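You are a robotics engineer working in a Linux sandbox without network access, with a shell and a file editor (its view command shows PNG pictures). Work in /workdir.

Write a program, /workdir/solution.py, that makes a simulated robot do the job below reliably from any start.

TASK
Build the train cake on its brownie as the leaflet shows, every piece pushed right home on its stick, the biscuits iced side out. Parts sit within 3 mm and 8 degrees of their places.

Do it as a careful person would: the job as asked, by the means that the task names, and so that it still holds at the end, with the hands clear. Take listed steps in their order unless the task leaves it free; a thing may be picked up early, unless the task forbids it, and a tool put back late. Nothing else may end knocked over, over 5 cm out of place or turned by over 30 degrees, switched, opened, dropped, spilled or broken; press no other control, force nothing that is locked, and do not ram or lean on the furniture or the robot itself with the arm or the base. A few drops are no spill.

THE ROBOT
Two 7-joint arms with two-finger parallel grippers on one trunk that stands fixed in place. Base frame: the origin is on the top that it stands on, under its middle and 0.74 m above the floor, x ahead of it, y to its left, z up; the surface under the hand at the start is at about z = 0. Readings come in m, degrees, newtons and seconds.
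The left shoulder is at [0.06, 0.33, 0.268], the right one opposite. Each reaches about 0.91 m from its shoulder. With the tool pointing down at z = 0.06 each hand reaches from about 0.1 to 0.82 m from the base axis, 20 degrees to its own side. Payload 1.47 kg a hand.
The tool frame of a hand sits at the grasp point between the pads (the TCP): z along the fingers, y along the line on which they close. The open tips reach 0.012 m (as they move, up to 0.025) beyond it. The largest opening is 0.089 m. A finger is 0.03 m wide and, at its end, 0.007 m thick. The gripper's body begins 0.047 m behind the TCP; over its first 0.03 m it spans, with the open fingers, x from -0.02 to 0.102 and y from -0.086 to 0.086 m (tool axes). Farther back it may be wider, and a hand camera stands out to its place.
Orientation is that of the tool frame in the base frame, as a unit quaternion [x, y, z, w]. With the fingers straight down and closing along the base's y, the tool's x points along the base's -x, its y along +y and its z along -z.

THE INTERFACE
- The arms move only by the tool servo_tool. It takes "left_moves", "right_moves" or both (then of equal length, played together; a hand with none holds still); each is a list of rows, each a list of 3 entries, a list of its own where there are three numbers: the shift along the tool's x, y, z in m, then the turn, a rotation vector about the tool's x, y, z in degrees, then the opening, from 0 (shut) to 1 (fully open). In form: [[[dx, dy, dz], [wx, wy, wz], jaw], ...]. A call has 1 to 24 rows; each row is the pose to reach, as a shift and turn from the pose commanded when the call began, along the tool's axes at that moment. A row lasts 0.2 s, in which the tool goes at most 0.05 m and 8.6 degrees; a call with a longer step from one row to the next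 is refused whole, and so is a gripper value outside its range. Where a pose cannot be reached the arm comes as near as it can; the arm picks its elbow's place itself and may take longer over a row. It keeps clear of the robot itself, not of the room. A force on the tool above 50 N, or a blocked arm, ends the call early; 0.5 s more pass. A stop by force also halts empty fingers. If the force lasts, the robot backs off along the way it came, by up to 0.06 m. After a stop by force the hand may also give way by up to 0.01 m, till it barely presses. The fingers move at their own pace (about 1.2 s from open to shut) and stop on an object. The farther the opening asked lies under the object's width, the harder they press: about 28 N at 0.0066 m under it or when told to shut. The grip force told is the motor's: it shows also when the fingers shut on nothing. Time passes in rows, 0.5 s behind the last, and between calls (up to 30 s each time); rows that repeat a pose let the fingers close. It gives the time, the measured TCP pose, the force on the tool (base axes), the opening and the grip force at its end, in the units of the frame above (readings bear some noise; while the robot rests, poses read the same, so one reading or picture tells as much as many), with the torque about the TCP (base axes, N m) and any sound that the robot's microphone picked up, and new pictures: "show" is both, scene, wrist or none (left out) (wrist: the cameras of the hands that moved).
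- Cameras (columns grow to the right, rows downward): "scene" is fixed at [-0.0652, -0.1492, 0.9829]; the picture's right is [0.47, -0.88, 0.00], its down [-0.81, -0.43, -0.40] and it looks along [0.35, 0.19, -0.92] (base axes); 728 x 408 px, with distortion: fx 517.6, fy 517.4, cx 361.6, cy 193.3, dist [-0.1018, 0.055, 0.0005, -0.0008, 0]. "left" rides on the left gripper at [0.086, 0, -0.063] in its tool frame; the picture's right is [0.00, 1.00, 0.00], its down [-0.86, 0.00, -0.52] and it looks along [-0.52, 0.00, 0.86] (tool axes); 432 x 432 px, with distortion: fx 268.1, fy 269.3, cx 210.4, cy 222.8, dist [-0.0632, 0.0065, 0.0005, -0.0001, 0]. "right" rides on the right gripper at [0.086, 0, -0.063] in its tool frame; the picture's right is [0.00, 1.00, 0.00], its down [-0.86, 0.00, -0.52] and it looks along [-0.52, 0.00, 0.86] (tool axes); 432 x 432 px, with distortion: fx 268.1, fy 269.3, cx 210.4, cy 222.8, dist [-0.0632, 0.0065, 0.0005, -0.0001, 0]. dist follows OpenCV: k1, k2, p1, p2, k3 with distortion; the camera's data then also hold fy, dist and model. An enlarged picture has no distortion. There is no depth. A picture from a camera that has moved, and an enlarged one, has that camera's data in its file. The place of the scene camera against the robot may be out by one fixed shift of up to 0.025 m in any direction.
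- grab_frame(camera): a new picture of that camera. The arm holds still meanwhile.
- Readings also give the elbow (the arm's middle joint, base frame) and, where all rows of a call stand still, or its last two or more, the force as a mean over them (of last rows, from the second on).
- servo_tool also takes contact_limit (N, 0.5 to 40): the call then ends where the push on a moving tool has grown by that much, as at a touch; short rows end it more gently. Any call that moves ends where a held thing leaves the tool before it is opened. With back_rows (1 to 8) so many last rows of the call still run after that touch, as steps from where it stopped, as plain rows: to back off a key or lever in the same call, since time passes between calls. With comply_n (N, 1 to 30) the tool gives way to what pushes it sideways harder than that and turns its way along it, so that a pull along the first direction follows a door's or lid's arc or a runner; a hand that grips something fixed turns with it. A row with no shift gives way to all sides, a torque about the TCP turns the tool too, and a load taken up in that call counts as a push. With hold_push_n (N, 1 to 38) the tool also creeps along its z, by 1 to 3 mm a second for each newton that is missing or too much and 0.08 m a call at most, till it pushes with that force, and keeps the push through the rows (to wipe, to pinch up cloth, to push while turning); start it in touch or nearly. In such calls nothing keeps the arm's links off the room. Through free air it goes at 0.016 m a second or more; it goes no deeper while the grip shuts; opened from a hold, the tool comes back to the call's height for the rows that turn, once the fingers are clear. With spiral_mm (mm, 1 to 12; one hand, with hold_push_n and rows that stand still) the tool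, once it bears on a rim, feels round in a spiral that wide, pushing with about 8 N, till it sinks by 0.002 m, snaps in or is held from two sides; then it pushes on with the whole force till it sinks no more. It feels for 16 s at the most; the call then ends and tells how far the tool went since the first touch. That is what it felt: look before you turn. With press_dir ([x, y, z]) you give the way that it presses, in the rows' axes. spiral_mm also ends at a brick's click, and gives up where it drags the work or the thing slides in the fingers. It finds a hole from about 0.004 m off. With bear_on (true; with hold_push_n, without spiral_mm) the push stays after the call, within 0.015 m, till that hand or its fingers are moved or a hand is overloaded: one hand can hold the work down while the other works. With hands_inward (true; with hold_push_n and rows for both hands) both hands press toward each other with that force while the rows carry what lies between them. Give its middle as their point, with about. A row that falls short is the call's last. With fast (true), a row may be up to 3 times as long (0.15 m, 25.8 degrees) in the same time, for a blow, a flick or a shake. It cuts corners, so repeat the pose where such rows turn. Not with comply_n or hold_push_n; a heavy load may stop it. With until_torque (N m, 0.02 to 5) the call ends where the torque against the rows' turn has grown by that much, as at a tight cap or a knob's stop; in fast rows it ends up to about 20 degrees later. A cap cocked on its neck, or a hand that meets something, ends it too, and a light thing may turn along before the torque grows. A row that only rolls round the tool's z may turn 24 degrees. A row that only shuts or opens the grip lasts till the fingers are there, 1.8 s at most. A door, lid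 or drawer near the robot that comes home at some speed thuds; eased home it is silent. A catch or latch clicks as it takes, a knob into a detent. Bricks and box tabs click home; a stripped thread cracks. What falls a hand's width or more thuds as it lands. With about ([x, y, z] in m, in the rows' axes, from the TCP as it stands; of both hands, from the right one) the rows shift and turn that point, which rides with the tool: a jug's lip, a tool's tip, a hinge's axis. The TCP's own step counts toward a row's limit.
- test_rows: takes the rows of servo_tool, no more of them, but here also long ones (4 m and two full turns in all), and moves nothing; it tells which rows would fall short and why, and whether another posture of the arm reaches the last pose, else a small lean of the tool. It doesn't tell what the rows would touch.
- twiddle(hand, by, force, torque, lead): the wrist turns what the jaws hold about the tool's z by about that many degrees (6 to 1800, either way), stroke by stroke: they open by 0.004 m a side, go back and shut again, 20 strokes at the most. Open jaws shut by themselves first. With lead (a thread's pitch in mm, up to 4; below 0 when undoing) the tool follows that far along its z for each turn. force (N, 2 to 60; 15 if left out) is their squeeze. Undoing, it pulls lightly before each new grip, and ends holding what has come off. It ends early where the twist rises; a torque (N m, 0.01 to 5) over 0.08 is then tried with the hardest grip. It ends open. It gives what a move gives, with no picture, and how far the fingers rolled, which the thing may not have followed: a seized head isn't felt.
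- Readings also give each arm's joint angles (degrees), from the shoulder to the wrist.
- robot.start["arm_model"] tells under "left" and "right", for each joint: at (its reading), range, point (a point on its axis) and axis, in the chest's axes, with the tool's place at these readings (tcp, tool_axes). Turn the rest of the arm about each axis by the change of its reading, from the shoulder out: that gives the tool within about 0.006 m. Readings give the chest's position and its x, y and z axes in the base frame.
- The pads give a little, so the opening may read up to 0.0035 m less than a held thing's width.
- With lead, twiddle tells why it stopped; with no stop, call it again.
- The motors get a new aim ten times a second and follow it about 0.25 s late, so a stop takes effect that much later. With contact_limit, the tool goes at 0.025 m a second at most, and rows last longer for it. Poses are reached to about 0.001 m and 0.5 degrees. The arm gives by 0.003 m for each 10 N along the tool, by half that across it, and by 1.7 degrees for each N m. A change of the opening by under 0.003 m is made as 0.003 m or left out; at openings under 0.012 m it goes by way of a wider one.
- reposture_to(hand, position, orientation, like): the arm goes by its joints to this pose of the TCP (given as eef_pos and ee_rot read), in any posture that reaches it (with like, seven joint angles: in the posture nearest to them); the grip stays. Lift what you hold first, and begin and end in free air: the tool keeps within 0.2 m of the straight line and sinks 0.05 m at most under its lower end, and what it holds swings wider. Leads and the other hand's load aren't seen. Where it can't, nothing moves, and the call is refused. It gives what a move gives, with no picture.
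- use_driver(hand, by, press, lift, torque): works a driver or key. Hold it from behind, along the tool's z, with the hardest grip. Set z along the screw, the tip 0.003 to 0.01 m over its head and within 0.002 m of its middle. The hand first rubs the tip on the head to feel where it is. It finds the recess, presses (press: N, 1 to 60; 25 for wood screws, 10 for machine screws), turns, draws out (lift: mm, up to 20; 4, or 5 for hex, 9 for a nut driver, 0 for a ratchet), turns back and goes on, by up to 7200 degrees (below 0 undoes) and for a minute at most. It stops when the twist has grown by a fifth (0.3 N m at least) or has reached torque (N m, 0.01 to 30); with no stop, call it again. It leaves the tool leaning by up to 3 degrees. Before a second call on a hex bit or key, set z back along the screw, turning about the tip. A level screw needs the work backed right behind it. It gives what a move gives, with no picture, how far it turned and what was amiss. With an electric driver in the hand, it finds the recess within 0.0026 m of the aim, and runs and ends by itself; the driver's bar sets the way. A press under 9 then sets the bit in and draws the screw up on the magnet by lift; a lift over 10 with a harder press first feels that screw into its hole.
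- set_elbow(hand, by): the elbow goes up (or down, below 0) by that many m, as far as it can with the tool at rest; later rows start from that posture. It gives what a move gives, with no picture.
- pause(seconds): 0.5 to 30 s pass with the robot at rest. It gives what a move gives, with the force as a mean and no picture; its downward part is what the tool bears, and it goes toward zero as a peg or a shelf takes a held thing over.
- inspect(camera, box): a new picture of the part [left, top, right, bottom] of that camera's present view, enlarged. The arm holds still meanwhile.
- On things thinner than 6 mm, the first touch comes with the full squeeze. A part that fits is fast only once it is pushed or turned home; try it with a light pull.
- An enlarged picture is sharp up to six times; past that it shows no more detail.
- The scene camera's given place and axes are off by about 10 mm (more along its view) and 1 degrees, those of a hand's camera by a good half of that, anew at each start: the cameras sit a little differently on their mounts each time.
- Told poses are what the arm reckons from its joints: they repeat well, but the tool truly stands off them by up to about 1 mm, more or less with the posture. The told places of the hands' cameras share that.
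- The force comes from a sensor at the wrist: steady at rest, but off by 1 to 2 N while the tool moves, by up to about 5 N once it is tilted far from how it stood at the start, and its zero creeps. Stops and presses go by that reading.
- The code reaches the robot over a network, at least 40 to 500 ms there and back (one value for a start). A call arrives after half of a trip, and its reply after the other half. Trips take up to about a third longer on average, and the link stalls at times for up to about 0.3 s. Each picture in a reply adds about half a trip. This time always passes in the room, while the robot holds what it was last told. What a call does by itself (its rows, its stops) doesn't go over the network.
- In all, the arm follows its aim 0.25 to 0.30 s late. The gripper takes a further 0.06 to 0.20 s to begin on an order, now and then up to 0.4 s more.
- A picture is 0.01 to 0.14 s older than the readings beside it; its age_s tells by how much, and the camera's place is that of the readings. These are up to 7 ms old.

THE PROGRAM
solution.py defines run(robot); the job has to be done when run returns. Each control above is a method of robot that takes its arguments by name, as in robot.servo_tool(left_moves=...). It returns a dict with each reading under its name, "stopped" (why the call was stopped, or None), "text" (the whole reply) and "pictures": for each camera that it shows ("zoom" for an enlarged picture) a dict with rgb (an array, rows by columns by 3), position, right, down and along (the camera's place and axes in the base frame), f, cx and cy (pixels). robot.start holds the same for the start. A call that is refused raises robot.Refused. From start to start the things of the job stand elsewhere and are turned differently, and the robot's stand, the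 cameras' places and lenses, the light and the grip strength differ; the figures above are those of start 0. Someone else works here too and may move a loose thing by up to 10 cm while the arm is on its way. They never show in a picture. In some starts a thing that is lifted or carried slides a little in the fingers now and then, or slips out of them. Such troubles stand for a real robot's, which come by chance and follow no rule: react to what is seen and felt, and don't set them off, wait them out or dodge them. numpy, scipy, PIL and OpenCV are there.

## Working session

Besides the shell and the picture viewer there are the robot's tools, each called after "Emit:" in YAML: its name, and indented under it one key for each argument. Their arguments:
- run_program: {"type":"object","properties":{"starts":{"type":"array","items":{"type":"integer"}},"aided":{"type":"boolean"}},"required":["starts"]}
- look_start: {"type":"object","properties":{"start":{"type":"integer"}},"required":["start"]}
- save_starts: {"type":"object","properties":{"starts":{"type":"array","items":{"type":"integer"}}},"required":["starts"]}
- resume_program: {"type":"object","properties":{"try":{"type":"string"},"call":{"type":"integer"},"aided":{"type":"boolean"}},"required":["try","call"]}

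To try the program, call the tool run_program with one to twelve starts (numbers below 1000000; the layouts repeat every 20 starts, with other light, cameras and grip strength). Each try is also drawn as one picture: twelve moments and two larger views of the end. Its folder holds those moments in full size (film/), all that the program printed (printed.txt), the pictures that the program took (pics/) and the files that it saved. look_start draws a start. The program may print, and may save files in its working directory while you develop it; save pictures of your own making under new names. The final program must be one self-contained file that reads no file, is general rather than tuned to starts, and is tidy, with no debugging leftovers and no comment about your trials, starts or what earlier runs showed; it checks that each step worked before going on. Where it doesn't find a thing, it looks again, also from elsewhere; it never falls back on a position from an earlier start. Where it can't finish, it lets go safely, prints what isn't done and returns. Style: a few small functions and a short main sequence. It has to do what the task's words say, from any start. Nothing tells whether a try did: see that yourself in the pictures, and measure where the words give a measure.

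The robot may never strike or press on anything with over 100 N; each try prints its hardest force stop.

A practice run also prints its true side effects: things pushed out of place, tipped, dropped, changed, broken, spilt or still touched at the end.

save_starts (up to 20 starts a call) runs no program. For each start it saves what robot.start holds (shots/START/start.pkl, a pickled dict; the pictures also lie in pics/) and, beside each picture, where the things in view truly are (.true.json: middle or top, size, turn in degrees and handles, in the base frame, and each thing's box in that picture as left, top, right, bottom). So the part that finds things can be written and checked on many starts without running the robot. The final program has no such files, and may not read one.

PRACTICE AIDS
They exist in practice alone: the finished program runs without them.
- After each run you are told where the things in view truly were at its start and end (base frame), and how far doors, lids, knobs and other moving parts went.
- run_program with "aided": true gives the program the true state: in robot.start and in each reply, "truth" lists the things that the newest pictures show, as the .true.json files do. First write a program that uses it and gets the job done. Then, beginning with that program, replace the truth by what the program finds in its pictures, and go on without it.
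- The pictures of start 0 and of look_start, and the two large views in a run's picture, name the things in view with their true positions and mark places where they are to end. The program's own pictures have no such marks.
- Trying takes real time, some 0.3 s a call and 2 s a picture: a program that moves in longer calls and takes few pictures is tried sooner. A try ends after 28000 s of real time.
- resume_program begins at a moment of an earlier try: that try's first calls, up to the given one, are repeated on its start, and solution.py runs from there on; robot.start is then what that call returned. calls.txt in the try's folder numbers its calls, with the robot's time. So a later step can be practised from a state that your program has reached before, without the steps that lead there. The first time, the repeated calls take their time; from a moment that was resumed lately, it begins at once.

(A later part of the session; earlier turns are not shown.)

```bash
cd /workdir && wc -l src/*.py && cat src/g_job.py
```

```text
  165 src/a_geometry.py
  286 src/b_things.py
  295 src/c_vision.py
  173 src/d_arm.py
  213 src/e_scene.py
  130 src/f_plan.py
  384 src/g_job.py
 1646 total
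# ---------------------------------------------------------------- taking and leaving a piece

def grip(arm, piece, width):
    """Closes the fingers on a piece, which they bring to their middle."""
    arm.set_jaw(width - piece.kind.squeeze * MM)
    arm.rest()
    note('  grip', piece.kind.squeeze, arm.get('opening') * 1e3, arm.get('grasp_force'))
    if not arm.gripping():
        arm.set_jaw(width + 11 * MM)
        raise Trouble(f'the fingers found no {piece.kind.name}')
    arm.load, arm.held, arm.width = piece, inv(arm.T) @ piece.T, width
    arm.held[1, 3] -= apply(arm.held, piece.kind.heart)[1]


def release(arm):
    """Opens the fingers and draws them back from the piece."""
    arm.load = None
    arm.set_jaw(arm.width + 6 * MM)
    arm.move(arm.aim @ shift(0, 0, -45), step=0.01)


def come_down(scene, arm, T, thing):
    """Brings the hand to a pose near a thing, unless the thing is seen from above to have been moved."""
    *way, _ = scene.way(arm, T)
    if apart(arm.aim, T)[0] > 0.06:
        scene.make_room(arm)
        arm.move(*way)
        scene.confirm(thing, arm.look(thing))
        arm.move(T, step=0.02)
    else:
        scene.travel(arm, T)


def close_in(arm, T):
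    """Slides the open fingers round a piece. If their tips meet the ground just before, they stay a little higher."""
    try:
        arm.move(T @ shift(0, 0, -30), T, step=0.005, contact_limit=5)
    except Trouble:
        note('  touched', (arm.T - T)[:3, 3] * 1e3, arm.get('contact_force'))
        if apart(arm.T, T)[0] > 3 * MM:
            raise
        arm.move(lifted(arm.T, MM))


def take(scene, arm, piece, grasp):
    """Brings the hand over a piece, makes sure that it is still there, and grips it."""
    arm.set_jaw(grasp.width + 11 * MM)
    come_down(scene, arm, piece.T @ grasp.T @ shift(0, 0, -45), piece)
    view = arm.look(piece)
    piece.T, arm.aim = scene.confirm(piece, view), arm.T
    dump(view, [piece], scene.others(piece))
    try:
        close_in(arm, piece.T @ grasp.T)
        grip(arm, piece, grasp.width)
    except Trouble:
        arm.refused.append(piece.T @ grasp.T)
        arm.move(arm.aim @ shift(0, 0, -45), step=0.01)
        raise


def sight_load(scene, arm):
    """Sees how the piece sits in the fingers. A hard one slides along them or downward; a soft one also swivels."""
    piece, closing = arm.load, arm.held[1, :3]
    squash = pose(0, np.eye(3) - piece.kind.soft * max(0, 1 - arm.get('opening') / arm.width) * np.outer(closing, closing))
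    views, pads, finds = [arm.look(piece)], arm.T @ shift(0, 0, 18), []
    slides = [(0, 0, 0, 1.5), (0, 0, 0, 4), (0, 0, 0, 8), (0, 4, 0, 3), (0, 9, 0, 5), (0, -6, 0, 5)]
    if piece.kind.soft:
        slides += [(7, 0, 0, 5), (-7, 0, 0, 5)] + [(0, 0, angle, 6 if abs(angle) > 20 else 4) for angle in (12, -12, 28, -28)]
    doubt = (3 if piece.kind.soft else 0.15 + 2 * abs(arm.T[2, 0]), 0.5, 3, 2, 8, 2)
    for x, z, angle, reach in slides:
        guess = piece.at(pads @ shift(x, 0, z) @ turn(EY, angle) @ inv(pads) @ arm.T @ arm.held @ squash)
        finds.append(fit(guess, views, scene.others(), doubt, np.geomspace(reach, 0.5, 6), pads[:3, :3]))
        if finds[-1][1] > 0.88:
            break
    found, quality = max(finds, key=lambda find: find[1] + 0.04 * (find is finds[0]))
    note('  in hand', quality, len(finds), Thing(piece.shape, inv(arm.T) @ found.T @ inv(squash)), piece.at(arm.held), arm.get('grasp_force'))
    dump(views[0], [found])
    if quality < 0.25 or not arm.gripping():
        raise Trouble(f'the {piece.kind.name} is not to be seen in the fingers')
    piece.T = found.T @ inv(squash)
    arm.held = inv(arm.T) @ piece.T
    if piece.kind.pegged and (quality < 0.6 or steepness(inv(arm.held)) > 0.87):
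        raise Trouble(f'the stick of the {piece.kind.name} is not to be seen')


def pick_up(scene, piece, plan):
    piece.T = plan.places[0]
    take(scene, plan.arm, piece, plan.grasp)
    plan.arm.move(lifted(plan.arm.aim, 0.035), step=0.005)
    sight_load(scene, plan.arm)


def feel_along(arm, home, axis, start, end, limit):
    """Slides the load along the axis from start to end, in mm before the tool pose home, till it meets limit (N).

    It gives way to what pushes it sideways. Returns how far out it stopped.
    """
    arm.rest()
    idle, give, out = arm.get('contact_force'), np.zeros(3), start
    while out > end:
        out = max(end, out - (1.5 if out < 3.5 else min(out - 3, 3 if start - out < 11 else 20)))
        for _ in range(3):
            arm.move(pose(axis * out * MM + give) @ home)
            force = arm.get('contact_force') - idle
            push = force @ axis
            sideways = force - push * axis
            give += sideways * 0.25 * MM * (np.linalg.norm(sideways) > 1)
            note('    out', out, 'push', push, 'side', sideways, 'g', arm.get('grasp_force'), (arm.T - arm.aim)[:3, 3] * 1e3)
            if push < limit or np.linalg.norm(sideways) < max(1.5, 0.5 * push):
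                break
        if push > limit:
            break
    note('  felt to', out)
    return out


def lay_down(scene, arm):
    """Lays the load down where there is room, if possible in the way from which it is best taken."""
    piece = arm.load
    if plan := choose_laying(scene, piece):
        home = plan.places[0] @ inv(arm.held)
    else:
        spot = roomy_spots(scene, piece)[0]
        home = hand_pose(0, np.degrees(rotvec(arm.bearing(spot)[:3, :3])[2]))
        home = pose(spot + [0, 0, 0.006 - apply(home, arm.bulk()[0])[:, 2].min()]) @ home
    scene.travel(arm, lifted(home, 0.04))
    arm.move(lifted(home, 0.006), step=0.005, contact_limit=5)
    feel_along(arm, lifted(home, -0.006), EZ, 12, -6, 1.2)
    release(arm)


def free_hands(scene):
    """After trouble: lays down what a hand still holds, and notes where a lost piece will have fallen."""
    for arm in scene.arms:
        with contextlib.suppress(Trouble):
            if arm.load and arm.gripping():
                lay_down(scene, arm)
        with contextlib.suppress(Trouble):
            if arm.load and not arm.gripping():
                arm.load.T = pose(arm.load.centre * [1, 1, 0]) @ arm.load.kind.rests[0]
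                release(arm)
            scene.rise(arm)


# ---------------------------------------------------------------- the job

HOME = 1.5  # how far (mm) a piece may seem to stand off its seat


class Step:
    """A piece's seat on the brownie or the boiler (mm). It slides on against its own z, over a travel (mm).

    Let go of so many mm short of the seat, it still stays on.
    """

    def __init__(self, name, kind, on, position, attitude, travel, short):
        self.name, self.kind, self.on, self.seat = name, kind, on, shift(position) @ attitude
        self.travel, self.shorts = travel, (0, short)

    def base(self, scene):
        return next(thing for thing in scene.train if thing.kind is self.on)


STEPS = [Step('front right wheel', SMALL, CHASSIS, (47, -42.7, 36.4), turn(EX, 90), 16.3, 8),
         Step('rear right wheel', LARGE, CHASSIS, (-57, -42.7, 42.4), turn(EX, 90), 16.3, 8),
         Step('front left wheel', SMALL, CHASSIS, (47, 42.7, 36.4), turn(EX, -90), 16.3, 8),
         Step('rear left wheel', LARGE, CHASSIS, (-57, 42.7, 42.4), turn(EX, -90), 16.3, 8),
         Step('right buffer', RING, CHASSIS, (91.1, -21, 38.1), turn(EY, 90), 19.4, 9.5),
         Step('left buffer', RING, CHASSIS, (91.1, 21, 38.1), turn(EY, 90), 19.4, 9.5),
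         Step('boiler', BOILER, CHASSIS, (25, 0, 80.2), LEVEL, 22.4, 10),
         Step('boiler door', BISCUIT, BOILER, (56.8, 0, 2), turn(EY, 90), 16, 8),
         Step('cab', CAB, CHASSIS, (-60, 0, 56), LEVEL, 81.4, 10),
         Step('roof', ROOF, CHASSIS, (-60, 0, 124.3), LEVEL, 13.5, 6),
         Step('dome', GUMDROP, BOILER, (-27, 0, 25.8), LEVEL, 20, 12),
         Step('funnel', FUNNEL, BOILER, (27, 0, 26), LEVEL, 20, 12)]

BOILER_SEAT = next(step.seat for step in STEPS if step.kind is BOILER)


def sight_base(scene, base, views):
    """Corrects the place of the brownie or the boiler from views of it; tells whether it is still there."""
    guess = base if base.kind is CHASSIS else base.at(scene.train[0].T @ BOILER_SEAT)
    found, quality = fit(guess, views, scene.others(base), (2, 2, 0.7, 0.2, 0.2, 1.5), (5, 3, 2, 1.2, 0.7), base.T[:3, :3])
    note('  base', quality, found, guess)
    dump(views[0], [found], scene.others(base))
    if quality > 0.35:
        scene.put(base, found.T)
    return quality > 0.35


def line_up(scene, arm, step):
    """Brings the load before the tip of its stick. Gives the piece's seat, and how far short (mm) the hand must stop."""
    base = step.base(scene)
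    for _ in range(5):
        for short in step.shorts:
            stop = seating(scene, arm.load, step, short)
            if plan := choose(scene, stop):
                break
        else:
            break
        place = inv(base.T) @ plan.places[0]
        planned = stop.path(base.T @ place @ inv(arm.held))[0]
        try:
            come_down(scene, arm, lifted(planned, 0.03), scene.train[0])
            sight_load(scene, arm)
            if not sight_base(scene, base, [arm.look(base)]):
                raise Moved(f'the {base.kind.name} has been moved')
        except Moved:
            scene.locate(scene.train[0])
            continue
        before = stop.path(base.T @ place @ inv(arm.held))[0]
        distance, degrees = apart(before, planned)
        if distance < 6 * MM and degrees < 6:
            arm.aim = arm.T
            arm.move(lifted(before, 0.03), before, step=0.005, contact_limit=5)
            return pose(-stop.axis * short * MM) @ base.T @ place, short
    raise Trouble(f'the {step.name} cannot be lined up')


def slide_on(scene, arm, step, home, axis, short):
    """Slides the load along its stick; tells whether it went on. A piece that can swivel is watched for a miss."""
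    start, entered, held = step.travel + 5, step.travel - 6, arm.held
    try:
        if arm.load.kind.pegged:
            out = feel_along(arm, home, axis, start, entered, 2.3)
            sight_load(scene, arm)
            distance, degrees = apart(arm.held, held)
            if out > entered or distance > 4 * MM or degrees > 14:
                return False
            start = entered
        return feel_along(arm, home, axis, start, short or -3, 2.3) < step.travel - 7
    except Trouble:
        if arm.gripping():
            arm.move(pose(axis * (step.travel + 5) * MM) @ home, step=0.004)
            raise
        return True


def push_on(scene, arm, step):
    """Puts the load on its stick, and lets go of it once it is as far on as the hand can bring it."""
    base, piece, start = step.base(scene), arm.load, step.travel + 5
    for _ in range(3):
        seat, short = line_up(scene, arm, step)
        seat = inv(base.T) @ seat
        sight_load(scene, arm)
        sight_base(scene, base, [arm.look(base)])
        home, axis, arm.aim = base.T @ seat @ inv(arm.held), (base.T @ step.seat)[:3, 2], arm.T
        arm.move(pose(axis * start * MM) @ home)
        if slide_on(scene, arm, step, home, axis, short):
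            scene.loose.remove(piece)
            scene.train.append(piece)
            return release(arm)
        arm.move(pose(axis * start * MM) @ home, step=0.004)
    raise Trouble(f'the {step.name} does not go on')


def push_home(scene, piece, step, gap):
    """Grips a piece that stands off its seat by gap (mm) anew, sets it straight and pushes it home."""
    plan = choose(scene, seating(scene, piece, step))
    if plan is None:
        raise Trouble(f'the {step.name} cannot be reached')
    arm, seat, axis = plan.arm, plan.places[0], (step.base(scene).T @ step.seat)[:3, 2]
    piece.T = pose(axis * gap * MM) @ seat
    take(scene, arm, piece, plan.grasp)
    try:
        if not piece.kind.soft:
            sight_load(scene, arm)
            arm.move(pose(piece.T[:3, 3], seat[:3, :3]) @ inv(arm.held))
        feel_along(arm, pose(-axis * gap * MM) @ arm.aim, axis, gap, -3, 3.2)
    finally:
        release(arm)


def standing_off(scene, piece, step, views, least):
    """How far (mm) a piece stands off its seat; infinite unless the least share of its edges shows it on its stick."""
    seat, others, finds = step.base(scene).T @ step.seat, scene.others(piece), []
    place = min(piece.kind.alike(seat), key=lambda T: apart(T, piece.T)[1])
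    for gap, reach in ((0, 1.5), (0, 4), (4, 4), (8, 4), (12, 4)):
        guess = piece.at(pose(seat[:3, 2] * gap * MM) @ place)
        finds.append(fit(guess, views, others, (0.7, 0.7, 4, 3, 3, 2), np.geomspace(reach, 0.6, 5), seat[:3, :3]))
        if finds[-1][1] > 0.85:
            break
    found, quality = max(finds, key=lambda find: find[1])
    note('  seated', step.name, quality, len(finds), inv(place) @ found.T)
    dump(views[0], [found], others)
    if quality < least:
        return np.inf
    piece.T = found.T
    return (inv(seat) @ found.T)[2, 3] / MM


def check_seat(scene, piece, step):
    """How far (mm) a piece stands off its seat: seen from where a hand is, and from better places if in doubt."""
    base, arm = step.base(scene), min(scene.arms, key=lambda arm: apart(arm.T, piece.T)[0])
    sight_base(scene, base, [arm.look(base)])
    gap = standing_off(scene, piece, step, [arm.look(piece)], 0.55)
    if gap > HOME:
        wide, close = zip(*[(arm.look(base), arm.look(piece)) for arm in scene.circle(piece.centre, 0.25, 2, piece)])
        if not sight_base(scene, base, wide):
            scene.locate(scene.train[0])
            raise Trouble('the brownie has been moved')
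        gap = standing_off(scene, piece, step, close, 0.7 if piece.kind is GUMDROP else 0.45)
    return gap


def move_aside(scene, piece, start):
    """Lays a piece down at a roomy spot, if a hand can take it; tells whether it could."""
    if plan := choose_laying(scene, piece, start):
        pick_up(scene, piece, plan)
        lay_down(scene, plan.arm)
    return plan is not None


def bring(scene, piece, step):
    """Puts a piece on its stick. Where no grasp serves for that, it lays the piece, or what is in the way, elsewhere."""
    scene.locate_with_neighbours(piece)
    start, end = taking(scene, piece), seating(scene, piece, step)
    if plan := choose(scene, start, end) or choose(scene, start, seating(scene, piece, step, step.shorts[1])):
        pick_up(scene, piece, plan)
        return push_on(scene, plan.arm, step)
    seat_free = choose(scene, end)
    if not (seat_free and move_aside(scene, piece, start)):
        crowded = piece.centre if seat_free else end.places[0, :3, 3]
        neighbour = min(set(scene.loose) - {piece}, key=lambda thing: thing.distance(crowded[None])[0], default=piece)
        scene.locate(neighbour)
        move_aside(scene, neighbour, taking(scene, neighbour))


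def mount(scene, piece, step):
    """Works on a step till its piece is seen to be home."""
    for _ in range(8):
        try:
            if piece in scene.loose:
                bring(scene, piece, step)
            if piece in scene.train:
                gap = check_seat(scene, piece, step)
                if gap <= HOME:
                    return
                if gap < np.inf:
                    push_home(scene, piece, step, gap)
                else:
                    scene.train.remove(piece)
                    scene.loose.append(piece)
        except Trouble as trouble:
            note('TROUBLE', trouble)
            free_hands(scene)
    raise Trouble(f'the {step.name} could not be put on')


def allot(scene):
    """The piece for each step: of two alike, the nearer one."""
    pieces = {}
    for step in STEPS:
        spare = [piece for piece in scene.loose if piece.kind is step.kind and piece not in pieces.values()]
        pieces[step] = min(spare, key=lambda piece: apart(piece.T, scene.train[0].T @ step.seat)[0])
    return pieces


def unseated(scene, pieces):
    """Looks at the train from both sides; gives the steps whose pieces do not seem to be home."""
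    brownie = scene.train[0]
    views = [scene.glance(arm, brownie.centre, azimuth, 25, 0.3) for arm in scene.arms for azimuth in (40, 110)]
    sight_base(scene, brownie, views)
    return [step for step, piece in pieces.items() if standing_off(scene, piece, step, views, 0.35) > 2]


def run(robot):
    scene, todo = Scene(robot), list(STEPS)
    try:
        scene.survey([step.kind for step in STEPS])
        pieces = allot(scene)
        for final in (False, True):
            while todo:
                note('=====', todo[0].name, scene.arms[0].read['time'], scene.arms[1].read['time'])
                mount(scene, pieces[todo[0]], todo[0])
                todo.pop(0)
            todo = [] if final else unseated(scene, pieces)
    except Trouble as trouble:
        print(f'Stopped: {trouble}. Not done: {", ".join(step.name for step in todo)}.')
    with contextlib.suppress(Trouble):
        free_hands(scene)
        scene.make_room()
```

```bash
cd /workdir && cat src/b_things.py && cat src/d_arm.py
```

```text
# ---------------------------------------------------------------- what the things look like

def add_stick(shape, foot, axis, length, paint='white'):
    shape.lathe(foot, axis, [(0, 3), (length - 4.2, 3), (length, 1.2)], paint, [2])


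def add_spot(shape, middle, axis, radius, paint='dark', height=0.05):
    shape.lathe(middle, axis, [(0, radius), (height, radius)], paint, [1])


def chassis_shape():
    """The brownie on its blue track; x points to the train's front, the origin lies on the table."""
    s = Shape(3)
    s.box([-119.2, -74.5, 0], [119.2, 74.5, 12], 'blue')
    for x in range(-105, 106, 30):
        s.box([x - 5, -66, 11.8], [x + 5, 66, 12.4], 'tan')
    s.box([-92.7, -32.9, 25], [84.6, 32.9, 55.6], 'brown')
    for side in (1, -1):
        for x, z in ((47, 36.4), (-57, 42.4)):
            s.lathe([x, side * 32.9, z], side * EY, [(0, 6.8), (4.8, 6.8)], 'white', [0, 1])
            add_stick(s, [x, side * 37.7, z], side * EY, 16.3)
        add_stick(s, [84.6, side * 21, 38.1], EX, 19.4)
        add_stick(s, [-60, side * 16, 55.6], EZ, 81.4)
        add_stick(s, [25 + side * 27, 0, 55.6], EZ, 22.4)
    return s


def disc_shape(radius, half, paint, icing=None):
    """A biscuit or ring sweet; z points out of the iced side."""
    s = Shape(2)
    profile = [(-half, radius - 1.2), (1.2 - half, radius), (half - 1.2, radius), (half, radius - 1.2)]
    s.lathe([0, 0, 0], EZ, profile, paint, range(4))
    add_spot(s, [0, 0, -half], -EZ, 4.2, 'hole')
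    if icing:
        add_spot(s, [0, 0, half], EZ, radius - (3.5 if icing == 'red' else 3), icing, 0.7)
        add_spot(s, [0, 0, half + 0.7], EZ, 4.55, 'hole')
    else:
        add_spot(s, [0, 0, half], EZ, 4.2, 'hole')
    return s


def boiler_shape():
    s = Shape(2.5)
    s.lathe([0, 0, 0], EX, [(-52, 27), (52, 27)], 'green', [0, 1])
    for x in (-46, 0, 46):
        s.lathe([x, 0, 0], EX, [(-2.1, 27.6), (2.1, 27.6)], 'yellow', [0, 1])
    for end in (1, -1):
        add_spot(s, [end * 52, 0, 0], end * EX, 22.4, 'tan', 0.3)
        add_spot(s, [end * 27, 0, 26.7], EZ, 3.35, height=0.35)
    add_stick(s, [52, 0, 2], EX, 16)
    return s


def cab_shape():
    s = Shape(2.5)
    s.box([-25.55, -27.75, 0], [25.55, 27.75, 67.6], 'red')
    for side in (1, -1):
        add_spot(s, [0, side * 16, 67.6], EZ, 3.7)
        for inset, proud, paint in ((0, 1, 'yellow'), (1.9, 1.05, 'glass')):
            s.box([side * 25.55, inset - 18.8, 39.5 + inset], [side * (25.55 + proud), 18.8 - inset, 62.6 - inset], paint)
            s.box([inset - 16.9, side * 27.75, 36 + inset], [16.9 - inset, side * (27.75 + proud), 59 - inset], paint)
    return s


def roof_shape():
    s = Shape(2)
    s.box([-27.6, -34.7, 0], [27.6, 34.7, 9.2], 'brown')
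    s.lathe([0, 0, 9.2], EZ, [(0, 6.4), (10.8, 6.4), (12.8, 4.9)], 'yellow', [0, 2])
    for side in (1, -1):
        add_spot(s, [0, side * 16, 9.2], EZ, 4)
        s.box([side * 21 - 1, -31, 9.2], [side * 21 + 1, 31, 10.2], 'white')
    return s


def gumdrop_shape():
    s = Shape(1.2, smooth=True)
    s.lathe([0, 0, 0], EZ, [(0, 11.5), (11, 11.5), (18, 8), (20.2, 1.4)], 'orange', range(4))
    add_stick(s, [0, 0, 0], -EZ, 20, 'pale')
    return s


def funnel_shape():
    s = Shape(1.5)
    s.lathe([0, 0, 0], EZ, [(0, 9), (18, 9), (34, 16)], 'wafer', [0])
    s.lathe([0, 0, 0], EZ, [(34, 16.1), (40.2, 16.1)], 'brown', [0, 1])
    s.cones.append((EZ * 40.2 * MM, EZ, 7 * MM, 12 * MM, 10 * MM, 'white'))
    add_stick(s, [0, 0, 0], -EZ, 20, 'pale')
    return s


def board_shape(side):
    """A cake board with its holders and its block; x points away from the robot."""
    s = Shape(4)
    s.box([-115, -125, 0], [115, 125, 8], 'white')
    for x, y in [(-80, -85 * side), (-80, 0)] + [(-5, -80)] * (side < 0):
        s.box([x - 11, y - 22, 8], [x + 11, y + 22, 16], 'tan')
        s.box([x - 9, y - 10, 16], [x + 9, y + 10, 25], 'tan')
    s.box([-91, 80 * side - 11, 8], [-69, 80 * side + 11, 25], 'tan')
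    s.box([59, 85 * side - 16, 8], [91, 85 * side + 16, 32], 'tan')
    add_spot(s, [75, 85 * side, 32], EZ, 3.4)
    return s


def plan_view_shape():
    """The leaflet's picture of the cake from above; x runs up the page from the middle of its foot."""
    s = Shape(3)
    s.box([14, -180, 0], [83, -70, 0.2], 'blue')
    s.box([35, -138, 0], [62, -88, 0.4], 'green')
    s.box([33, -166, 0], [64, -141, 0.4], 'brown')
    return s


def leaflet_shape():
    s = plan_view_shape()
    s.box([0, -210, -3], [305, 210, 0], 'white')
    return s


def stand_shape():
    """The robot's columns and its camera pole, with the room that it keeps round them."""
    s = Shape(50)
    s.box([-25, -31, 0], [78, 31, 108], 'dark')
    for x, y, radius, height in ((60, 330, 65, 300), (60, -330, 65, 300), (-25, 0, 35, 900)):
        s.lathe([x, y, 0], EZ, [(0, radius), (height, radius)], 'dark')
    return s


def finger_reach(opening):
    """How far (mm) the fingertips stand beyond the TCP; they swing on a parallelogram."""
    return np.sqrt(58 ** 2 - (opening / 2 - 7) ** 2) - 33


def hand_boxes(opening):
    """The gripper in the tool frame (mm): two corners and the spacing of test points for each box."""
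    half, tip = opening / 2, finger_reach(opening)
    finger = [([-15, half, tip - 9], [15, half + 7, tip], 3.5), ([-15, half, tip - 43], [15, half + 14, tip - 9], 5),
              ([-11, half, tip - 56], [11, half + 28, tip - 43], 8), ([-11, 0, -85], [11, min(half + 50, 87), tip - 56], 10)]
    mirrored = [(np.multiply(a, [1, -1, 1]), np.multiply(b, [1, -1, 1]), step) for a, b, step in finger]
    return finger + mirrored + [([-24, -52, -70], [32, 52, -45], 10), ([-45, -52, -150], [37, 52, -70], 18),
                                ([-57, -25, -120], [-30, 25, -80], 14), ([32, -18, -110], [112, 18, -46], 10),
                                ([-40, -40, -270], [40, 40, -150], 30), ([-60, -60, -320], [60, 60, -270], 40)]


def hand_shape(opening):
    s = Shape(50)
    for a, b, _ in hand_boxes(opening / MM)[:9]:
        s.box(a, b, 'dark')
    return s


@functools.lru_cache
def hand_points(opening):
    """Points all over the hand, and how far each must keep from a thing to stand for its patch."""
    points, margins = [], []
    for a, b, step in hand_boxes(opening / MM):
        grid = np.stack(np.meshgrid(*[np.linspace(p, q, int(abs(p - q) / step) + 2) for p, q in zip(a, b)]), -1)
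        skin = np.ones(grid.shape[:3], bool)
        skin[1:-1, 1:-1, 1:-1] = False
        points.append(grid[skin] * MM)
        margins.append(np.full(skin.sum(), 0.3 * step * MM))
    return np.concatenate(points), np.concatenate(margins)


class Thing:
    """A shape at a place."""

    def __init__(self, shape, T, kind=None):
        self.shape, self.T, self.kind = shape, T, kind

    def at(self, T):
        return Thing(self.shape, T, self.kind)

    @property
    def centre(self):
        return apply(self.T, self.shape.centre)

    @property
    def heart(self):
        return apply(self.T, self.kind.heart)

    @property
    def points(self):
        return apply(self.T, self.shape.outline(EZ + EX)[0])

    def overlaps(self, others):
        return any(other.distance(self.heart[None])[0] < 3 * MM for other in others)

    def cast(self, eye, rays):
        back = inv(self.T)
        return self.shape.cast(apply(back, eye), rays @ back[:3, :3].T)

    def distance(self, points):
        return self.shape.distance(apply(inv(self.T), points))


def grasps(middle, closing, approach, width, leans, offsets, depths, cost=0):
    """Ways to hold a thing at a point (mm): the tool's pose on it, its width there, and how awkward that is.

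    The hand leans about the closing line; the point lies an offset beside the pads' middle, a depth from their tips.
    """
    axes = pose(np.array(middle) * MM, np.array([np.cross(closing, approach), closing, approach]).T)
    return [Grasp(axes @ turn(EY, lean) @ turn(EZ, side) @ shift(offset, 0, depth - finger_reach(width)), width * MM,
                  cost + (offset / 10) ** 4 + 0.7 * depths.index(depth))
            for lean, side, offset, depth in itertools.product(leans, (0, 180), offsets, depths)]


def steepness(T):
    """How much from above (up to 1) the hand's camera sees a piece, given the tool's pose on that."""
    return unit(apply(T, CAMERA))[2]


def showing_stick(holds):
    """Those grasps in which the hand's camera sees a piece's stick; the more from the side, the better."""
    slopes = [steepness(grasp.T) for grasp in holds]
    return [grasp._replace(cost=grasp.cost + 20 * max(0, slope - 0.45)) for grasp, slope in zip(holds, slopes) if slope < 0.8]


def sparing(point, holds):
    """Those grasps in which the pads keep off a point (mm) of the thing."""
    places = [apply(inv(grasp.T), np.array(point) * MM) / MM for grasp in holds]
    return [grasp for grasp, (x, _, z) in zip(holds, places) if abs(x) > 15 or z > finger_reach(grasp.width / MM)]


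Grasp = collections.namedtuple('Grasp', 'T width cost')


class Kind:
    """A sort of thing: its shape and telling paint, the ways it may rest, as (turn, height in mm), and be held.

    flip turns it into a pose that looks much the same; twin, into one that is just as good. A soft thing is
    squeezed by just so many mm as hold it without a dent.
    """

    def __init__(self, name, shape, paint, rests, holds=(), flip=None, twin=None, squeeze=None):
        self.name, self.shape, self.paint, self.grasps = name, shape, paint, holds
        self.squeeze, self.soft = squeeze or 4.5, squeeze is not None
        self.rests = [shift(0, 0, height) @ T for T, height in rests]
        self.flips, self.twins = [[LEVEL] + [T] * (T is not None) for T in (flip, twin)]
        self.round = not shape.boxes and all(axis[2] for _, axis, *_ in shape.cones)
        self.pegged = self.round and self.soft
        self.heart = shape.centre + self.pegged * 10 * MM * EZ

    def alike(self, T, step=15):
        """All poses that are as good as T; round things are spun from where their y lies level."""
        level = np.degrees(np.arctan2(T[2, 1], T[2, 0]))
        spins = [turn(EZ, level + spin) for spin in range(0, 360, step)] if self.round else [LEVEL]
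        return [T @ spin @ twin for spin in spins for twin in self.twins]


LEVEL, UPENDED, REVERSED, CROSSWISE = np.eye(4), turn(EX, 180), turn(EZ, 180), turn(EZ, 90)
OFFSETS = (0, 5, -5, 9, -9)


def disc_kind(name, radius, half, paint, icing, holder):
    rests = [(turn(EY, 90), holder), (LEVEL, half + 4), (UPENDED, half + 4), (turn(EY, 90), radius + 4)]
    holds = grasps([0, 0, 0], EY, EX, 2 * radius - 1.4, range(-75, 76, 15), (0, 7, -7, 9.5, -9.5, 12, -12), (11, 7, 4))
    holds += grasps([0, 0, 0], EY, EX, 2 * radius - 1.4, (30, 45, -30, -45), (12.8, -12.8), [2.2], 2)
    return Kind(name, disc_shape(radius, half, paint, icing), paint, rests, holds,
                **{'flip' if icing else 'twin': UPENDED})


CHASSIS = Kind('brownie', chassis_shape(), 'blue', [(LEVEL, 0)], flip=REVERSED)
LEAFLET = Kind('leaflet', plan_view_shape(), 'blue', [(turn(EY, -60), 0)])
LARGE = disc_kind('large wheel', 27.9, 5, 'tan', 'red', 43)
SMALL = disc_kind('small wheel', 21.9, 5, 'tan', 'red', 37)
RING = disc_kind('ring sweet', 11, 6.5, 'pink', None, 35)
BISCUIT = disc_kind('chocolate biscuit', 24.85, 4.5, 'brown', 'yellow', 40)
BOILER = Kind('boiler', boiler_shape(), 'green', [(LEVEL, 30)], flip=REVERSED, squeeze=4.8, holds=[
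    grasp for x in (0, 12, -12, 24, -24) for roll in (0, 15, -15, 30, -30)
    for grasp in grasps([x, 0, 0], turn(EX, roll)[:3, 1], -turn(EX, roll)[:3, 2], 54, range(-30, 31, 15), [0], (11, 6),
                        (x / 16) ** 2)])
CAB = Kind('cab', cab_shape(), 'red', [(LEVEL, 6)], flip=CROSSWISE, twin=REVERSED, squeeze=4.8,
           holds=grasps([0, 0, 67.6], EX, -EZ, 52, (0, 15, -15, 30, -30), (0, 8, -8), (13.5, 11)))
ROOF = Kind('roof', roof_shape(), 'brown', [(LEVEL, 6)], flip=CROSSWISE, twin=REVERSED, holds=[
    grasp for closing, width in ((EY, 69.2), (EX, 55))
    for grasp in grasps([0, 0, 9.2], closing, -EZ, width, (0, 10, -10), (0, 9, -9), (6.5, 4.5))])
GUMDROP = Kind('gumdrop', gumdrop_shape(), 'orange', [(turn(EY, 93), 15), (LEVEL, 28), (UPENDED, 23)],
               showing_stick(grasps([0, 0, 7], EY, -EZ, 23, (0, 22, 34, *range(45, 151, 15)), OFFSETS, (8, 5, 3, 1.5))),
               flip=shift(0, 0, 18) @ UPENDED, squeeze=4)
FUNNEL = Kind('funnel', funnel_shape(), 'wafer', [(turn(EY, 78), 13), (turn(EY, 105), 28), (UPENDED, 44), (LEVEL, 32)],
              showing_stick(grasps([0, 0, 37], EY, -EZ, 31.5, range(0, 121, 15), OFFSETS, (10, 6))
                            + sparing([0, 0, 17], grasps([0, 0, 6], EY, -EZ, 18, range(60, 151, 15), OFFSETS, (7, 4), 3))),
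              squeeze=3)
PLAINEST_FIRST = [BOILER, CAB, LARGE, ROOF, FUNNEL, BISCUIT, SMALL, GUMDROP, RING]


# ---------------------------------------------------------------- the arms

class Trouble(Exception):
    """A step did not go as planned."""


class Moved(Trouble):
    """A thing is no longer where it was seen."""


def hand_pose(position, azimuth, tilt=0):
    """Fingers down, the camera on the side of the azimuth, the hand leaning toward it by tilt."""
    return pose(position) @ turn(EZ, azimuth) @ turn(EY, tilt) @ turn(EX, 180)


def between(A, B, step):
    """Poses on the straight way from A to B, close enough together to be rows."""
    distance, degrees = apart(A, B)
    n = int(max(distance / step, degrees / 8)) + 1
    spin = rotvec(A[:3, :3].T @ B[:3, :3])
    return [pose(A[:3, 3] + (B - A)[:3, 3] * t, A[:3, :3] @ Rotation.from_rotvec(spin * t).as_matrix())
            for t in np.arange(1, n + 1) / n]


class Arm:
    """One arm with its camera. It may carry a load: a thing, held at a pose in the tool's frame."""

    def __init__(self, robot, side):
        self.robot, self.side, self.read = robot, side, robot.start
        self.column = np.array(robot.start['arm_model'][side]['point'][0]) * [1, 1, 0]
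        self.sign = np.sign(self.column[1])
        self.aim, self.jaw = self.T, float(self.get('opening'))
        self.lens = robot.start['pictures'][side]
        self.mount = pose(CAMERA, (inv(self.T) @ camera_pose(self.lens))[:3, :3])
        self.eye, self.balance, self.biases = np.eye(4), None, []
        self.load, self.held, self.width, self.refused = None, None, None, []
        self.parking = hand_pose(self.column + [0.15, self.sign * 0.32, 0.3], self.sign * 60)

    def call(self, control, **arguments):
        try:
            return getattr(self.robot, control)(**arguments)
        except self.robot.Refused as refusal:
            raise Trouble(str(refusal))

    def get(self, name):
        return np.array(self.read[f'{self.side}_{name}'])

    @property
    def T(self):
        return pose(self.get('eef_pos'), Rotation.from_quat(self.get('ee_rot')).as_matrix())

    def gripping(self):
        """Whether the fingers press on something. A light grip may not show in every reading."""
        for _ in range(4):
            if self.get('grasp_force') > 0.6:
                return True
            self.rest()
        return False

    def bulk(self):
        """Points on the hand and its load in the tool's frame, with their margins."""
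        points, margins = hand_points(self.jaw)
        if self.load is None:
            return points, margins
        extra = self.load.at(self.held).points[::4]
        return np.r_[points, extra], np.r_[margins, np.full(len(extra), MM)]

    def strain(self, poses):
        """A rough measure of how awkward each tool pose is for this arm; infinite where it is of no use."""
        x, z, position = poses[..., :3, 0], poses[..., :3, 2], poses[..., :3, 3]
        lean = np.degrees(np.arccos(np.clip(-z[..., 2], -1, 1)))
        out = (position - 0.247 * z - self.column)[..., :2]
        side = (x + x[..., 2:] * (z - EZ) / (1.001 - z[..., 2:]))[..., :2]
        roll = np.degrees(np.arccos(np.clip((unit(side) * unit(out)).sum(-1), -1, 1)))
        out = np.linalg.norm(out, axis=-1)
        strain = (lean / 25) ** 2 + (roll / 125) ** 6 + (np.maximum(0.21 - out, 0) / 0.019) ** 2 + (out / 0.6) ** 4
        berth = np.linalg.norm((position - self.column * [1, -1, 1])[..., :2], axis=-1)
        strain += (np.maximum(0.27 - berth, 0) / 0.025) ** 2
        useless = (lean > 72) | (roll > 165) | (out < 0.17) | (out > 0.72) | (berth < 0.2)
        for T in self.refused:
            useless |= (np.linalg.norm(position - T[:3, 3], axis=-1) < 0.025) & (x @ T[:3, 0] + z @ T[:3, 2] > 1.985)
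        return np.where(useless, np.inf, strain)

    def bearing(self, position):
        x, y, _ = position - self.column
        return turn(EZ, np.degrees(np.arctan2(y, x)))

    def wrist(self, T):
        """The tool's lean and roll as seen from the arm's column; the last joint ends at a half turn of roll."""
        axes = (self.bearing(T[:3, 3]).T @ T)[:3, :3]
        lean = unit(np.cross(-EZ, axes[:, 2])) * np.arccos(np.clip(-axes[2, 2], -1, 1))
        x, y, _ = Rotation.from_rotvec(-lean).apply(axes[:, 0])
        return np.append(lean, np.degrees(np.arctan2(y, x)))

    def route(self, A, B, height):
        """Up from A, across at that height, keeping off the arm's own column, and down to B."""
        ends = np.array([np.r_[T[:2, 3] - self.column[:2], max(T[2, 3], height), self.wrist(T)] for T in (A, B)])
        nearest = min(0.3, *np.hypot(ends[:, 0], ends[:, 1]))
        way = []
        for q in np.linspace(*ends, 7):
            q[:2] *= max(1, nearest / np.hypot(*q[:2]))
            lean = pose(0, Rotation.from_rotvec(q[3:6]).as_matrix())
            way.append(pose(self.column + q[:3]) @ self.bearing(self.column + q[:3]) @ lean @ hand_pose(0, q[6]))
        return way + [B]

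    def rows(self, way):
        rows, last = [], np.zeros(3)
        for S in inv(self.aim) @ np.array(way):
            spin = np.degrees(rotvec(S[:3, :3]))
            last = min(spin, spin - 360 * unit(spin), key=lambda same: np.linalg.norm(same - last))
            rows.append([S[:3, 3].tolist(), last.tolist(), min(self.jaw / FULL_OPENING, 1)])
        return {f'{self.side}_moves': rows}

    def reaches(self, way):
        return 'fall short' not in self.call('test_rows', **self.rows(way))['text']

    def send(self, poses, **options):
        self.read = self.call('servo_tool', **self.rows(poses), **options)
        distance, degrees = apart(self.T, poses[-1])
        stopped = self.read['stopped'] or ('the arm fell short' if distance > 0.008 or degrees > 4 else None)
        self.aim = self.T if stopped else poses[-1]
        if self.load:
            self.load.T = self.T @ self.held
        return stopped

    def move(self, *way, step=None, **options):
        """Goes through the poses and comes to rest. A soft load that only seems to have left is carried on."""
        step = step or (0.025 if self.load else 0.04)
        poses = [T for A, B in zip((self.aim,) + way, way) for T in between(A, B, step)] + [way[-1]] * 2
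        for _ in range(len(poses) + 5):
            part, poses = poses[:24], poses[24:]
            stopped = self.send(part, **options)
            if stopped and 'left the tool' in stopped and (self.load is None or self.gripping()):
                poses = part[np.argmin([np.dot(apart(self.T, T), (400, 1)) for T in part]):] + poses
            elif stopped or not poses:
                break
        if stopped:
            self.refused += [way[-1]] * ('fell short' in stopped)
            raise Trouble(stopped)

    def set_jaw(self, opening):
        self.jaw = min(opening, FULL_OPENING)
        self.send([self.aim])

    def rest(self):
        self.read = self.call('pause', seconds=0.5)

    def look(self, thing=None):
        """A view from the hand's camera; if a thing is given, enlarged round it."""
        if thing is None:
            picture = self.call('grab_frame', camera=self.side)['pictures'][self.side]
        else:
            size, f = self.lens['rgb'].shape[0], self.lens['f']
            x, y, depth = apply(inv(self.T @ self.mount @ self.eye), thing.centre)
            half = int(np.clip(f * (thing.shape.radius + 0.015) / depth, size / 10, size / 2))
            u, v = np.clip([self.lens['cx'] + f * x / depth, self.lens['cy'] + f * y / depth], half, size - half)
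            box = [int(u) - half, int(v) - half, int(u) + half, int(v) + half]
            picture = self.call('inspect', camera=self.side, box=box)['pictures']['zoom']
        if self.balance is None:
            self.balance = white_balance(picture)
        hand = [Thing(hand_shape(float(self.get('opening'))), self.T)]
        if self.load not in (None, thing):
            hand.append(self.load.at(self.load.T))
        self.biases.append(picture['position'] - apply(self.T, CAMERA))  # the camera's told place against the tool's
        picture = dict(picture, position=picture['position'] - np.median(self.biases, axis=0))
        return View(picture, self.eye, self.balance, hand)

    def viewpoint(self, target, azimuth, tilt, distance):
        """The tool pose that shows the target in the part of the picture which the fingers leave free."""
        T = hand_pose(0, azimuth, tilt)
        return pose(target - apply(T @ self.mount, unit(np.array([0, -0.23, 1])) * distance)) @ T
```

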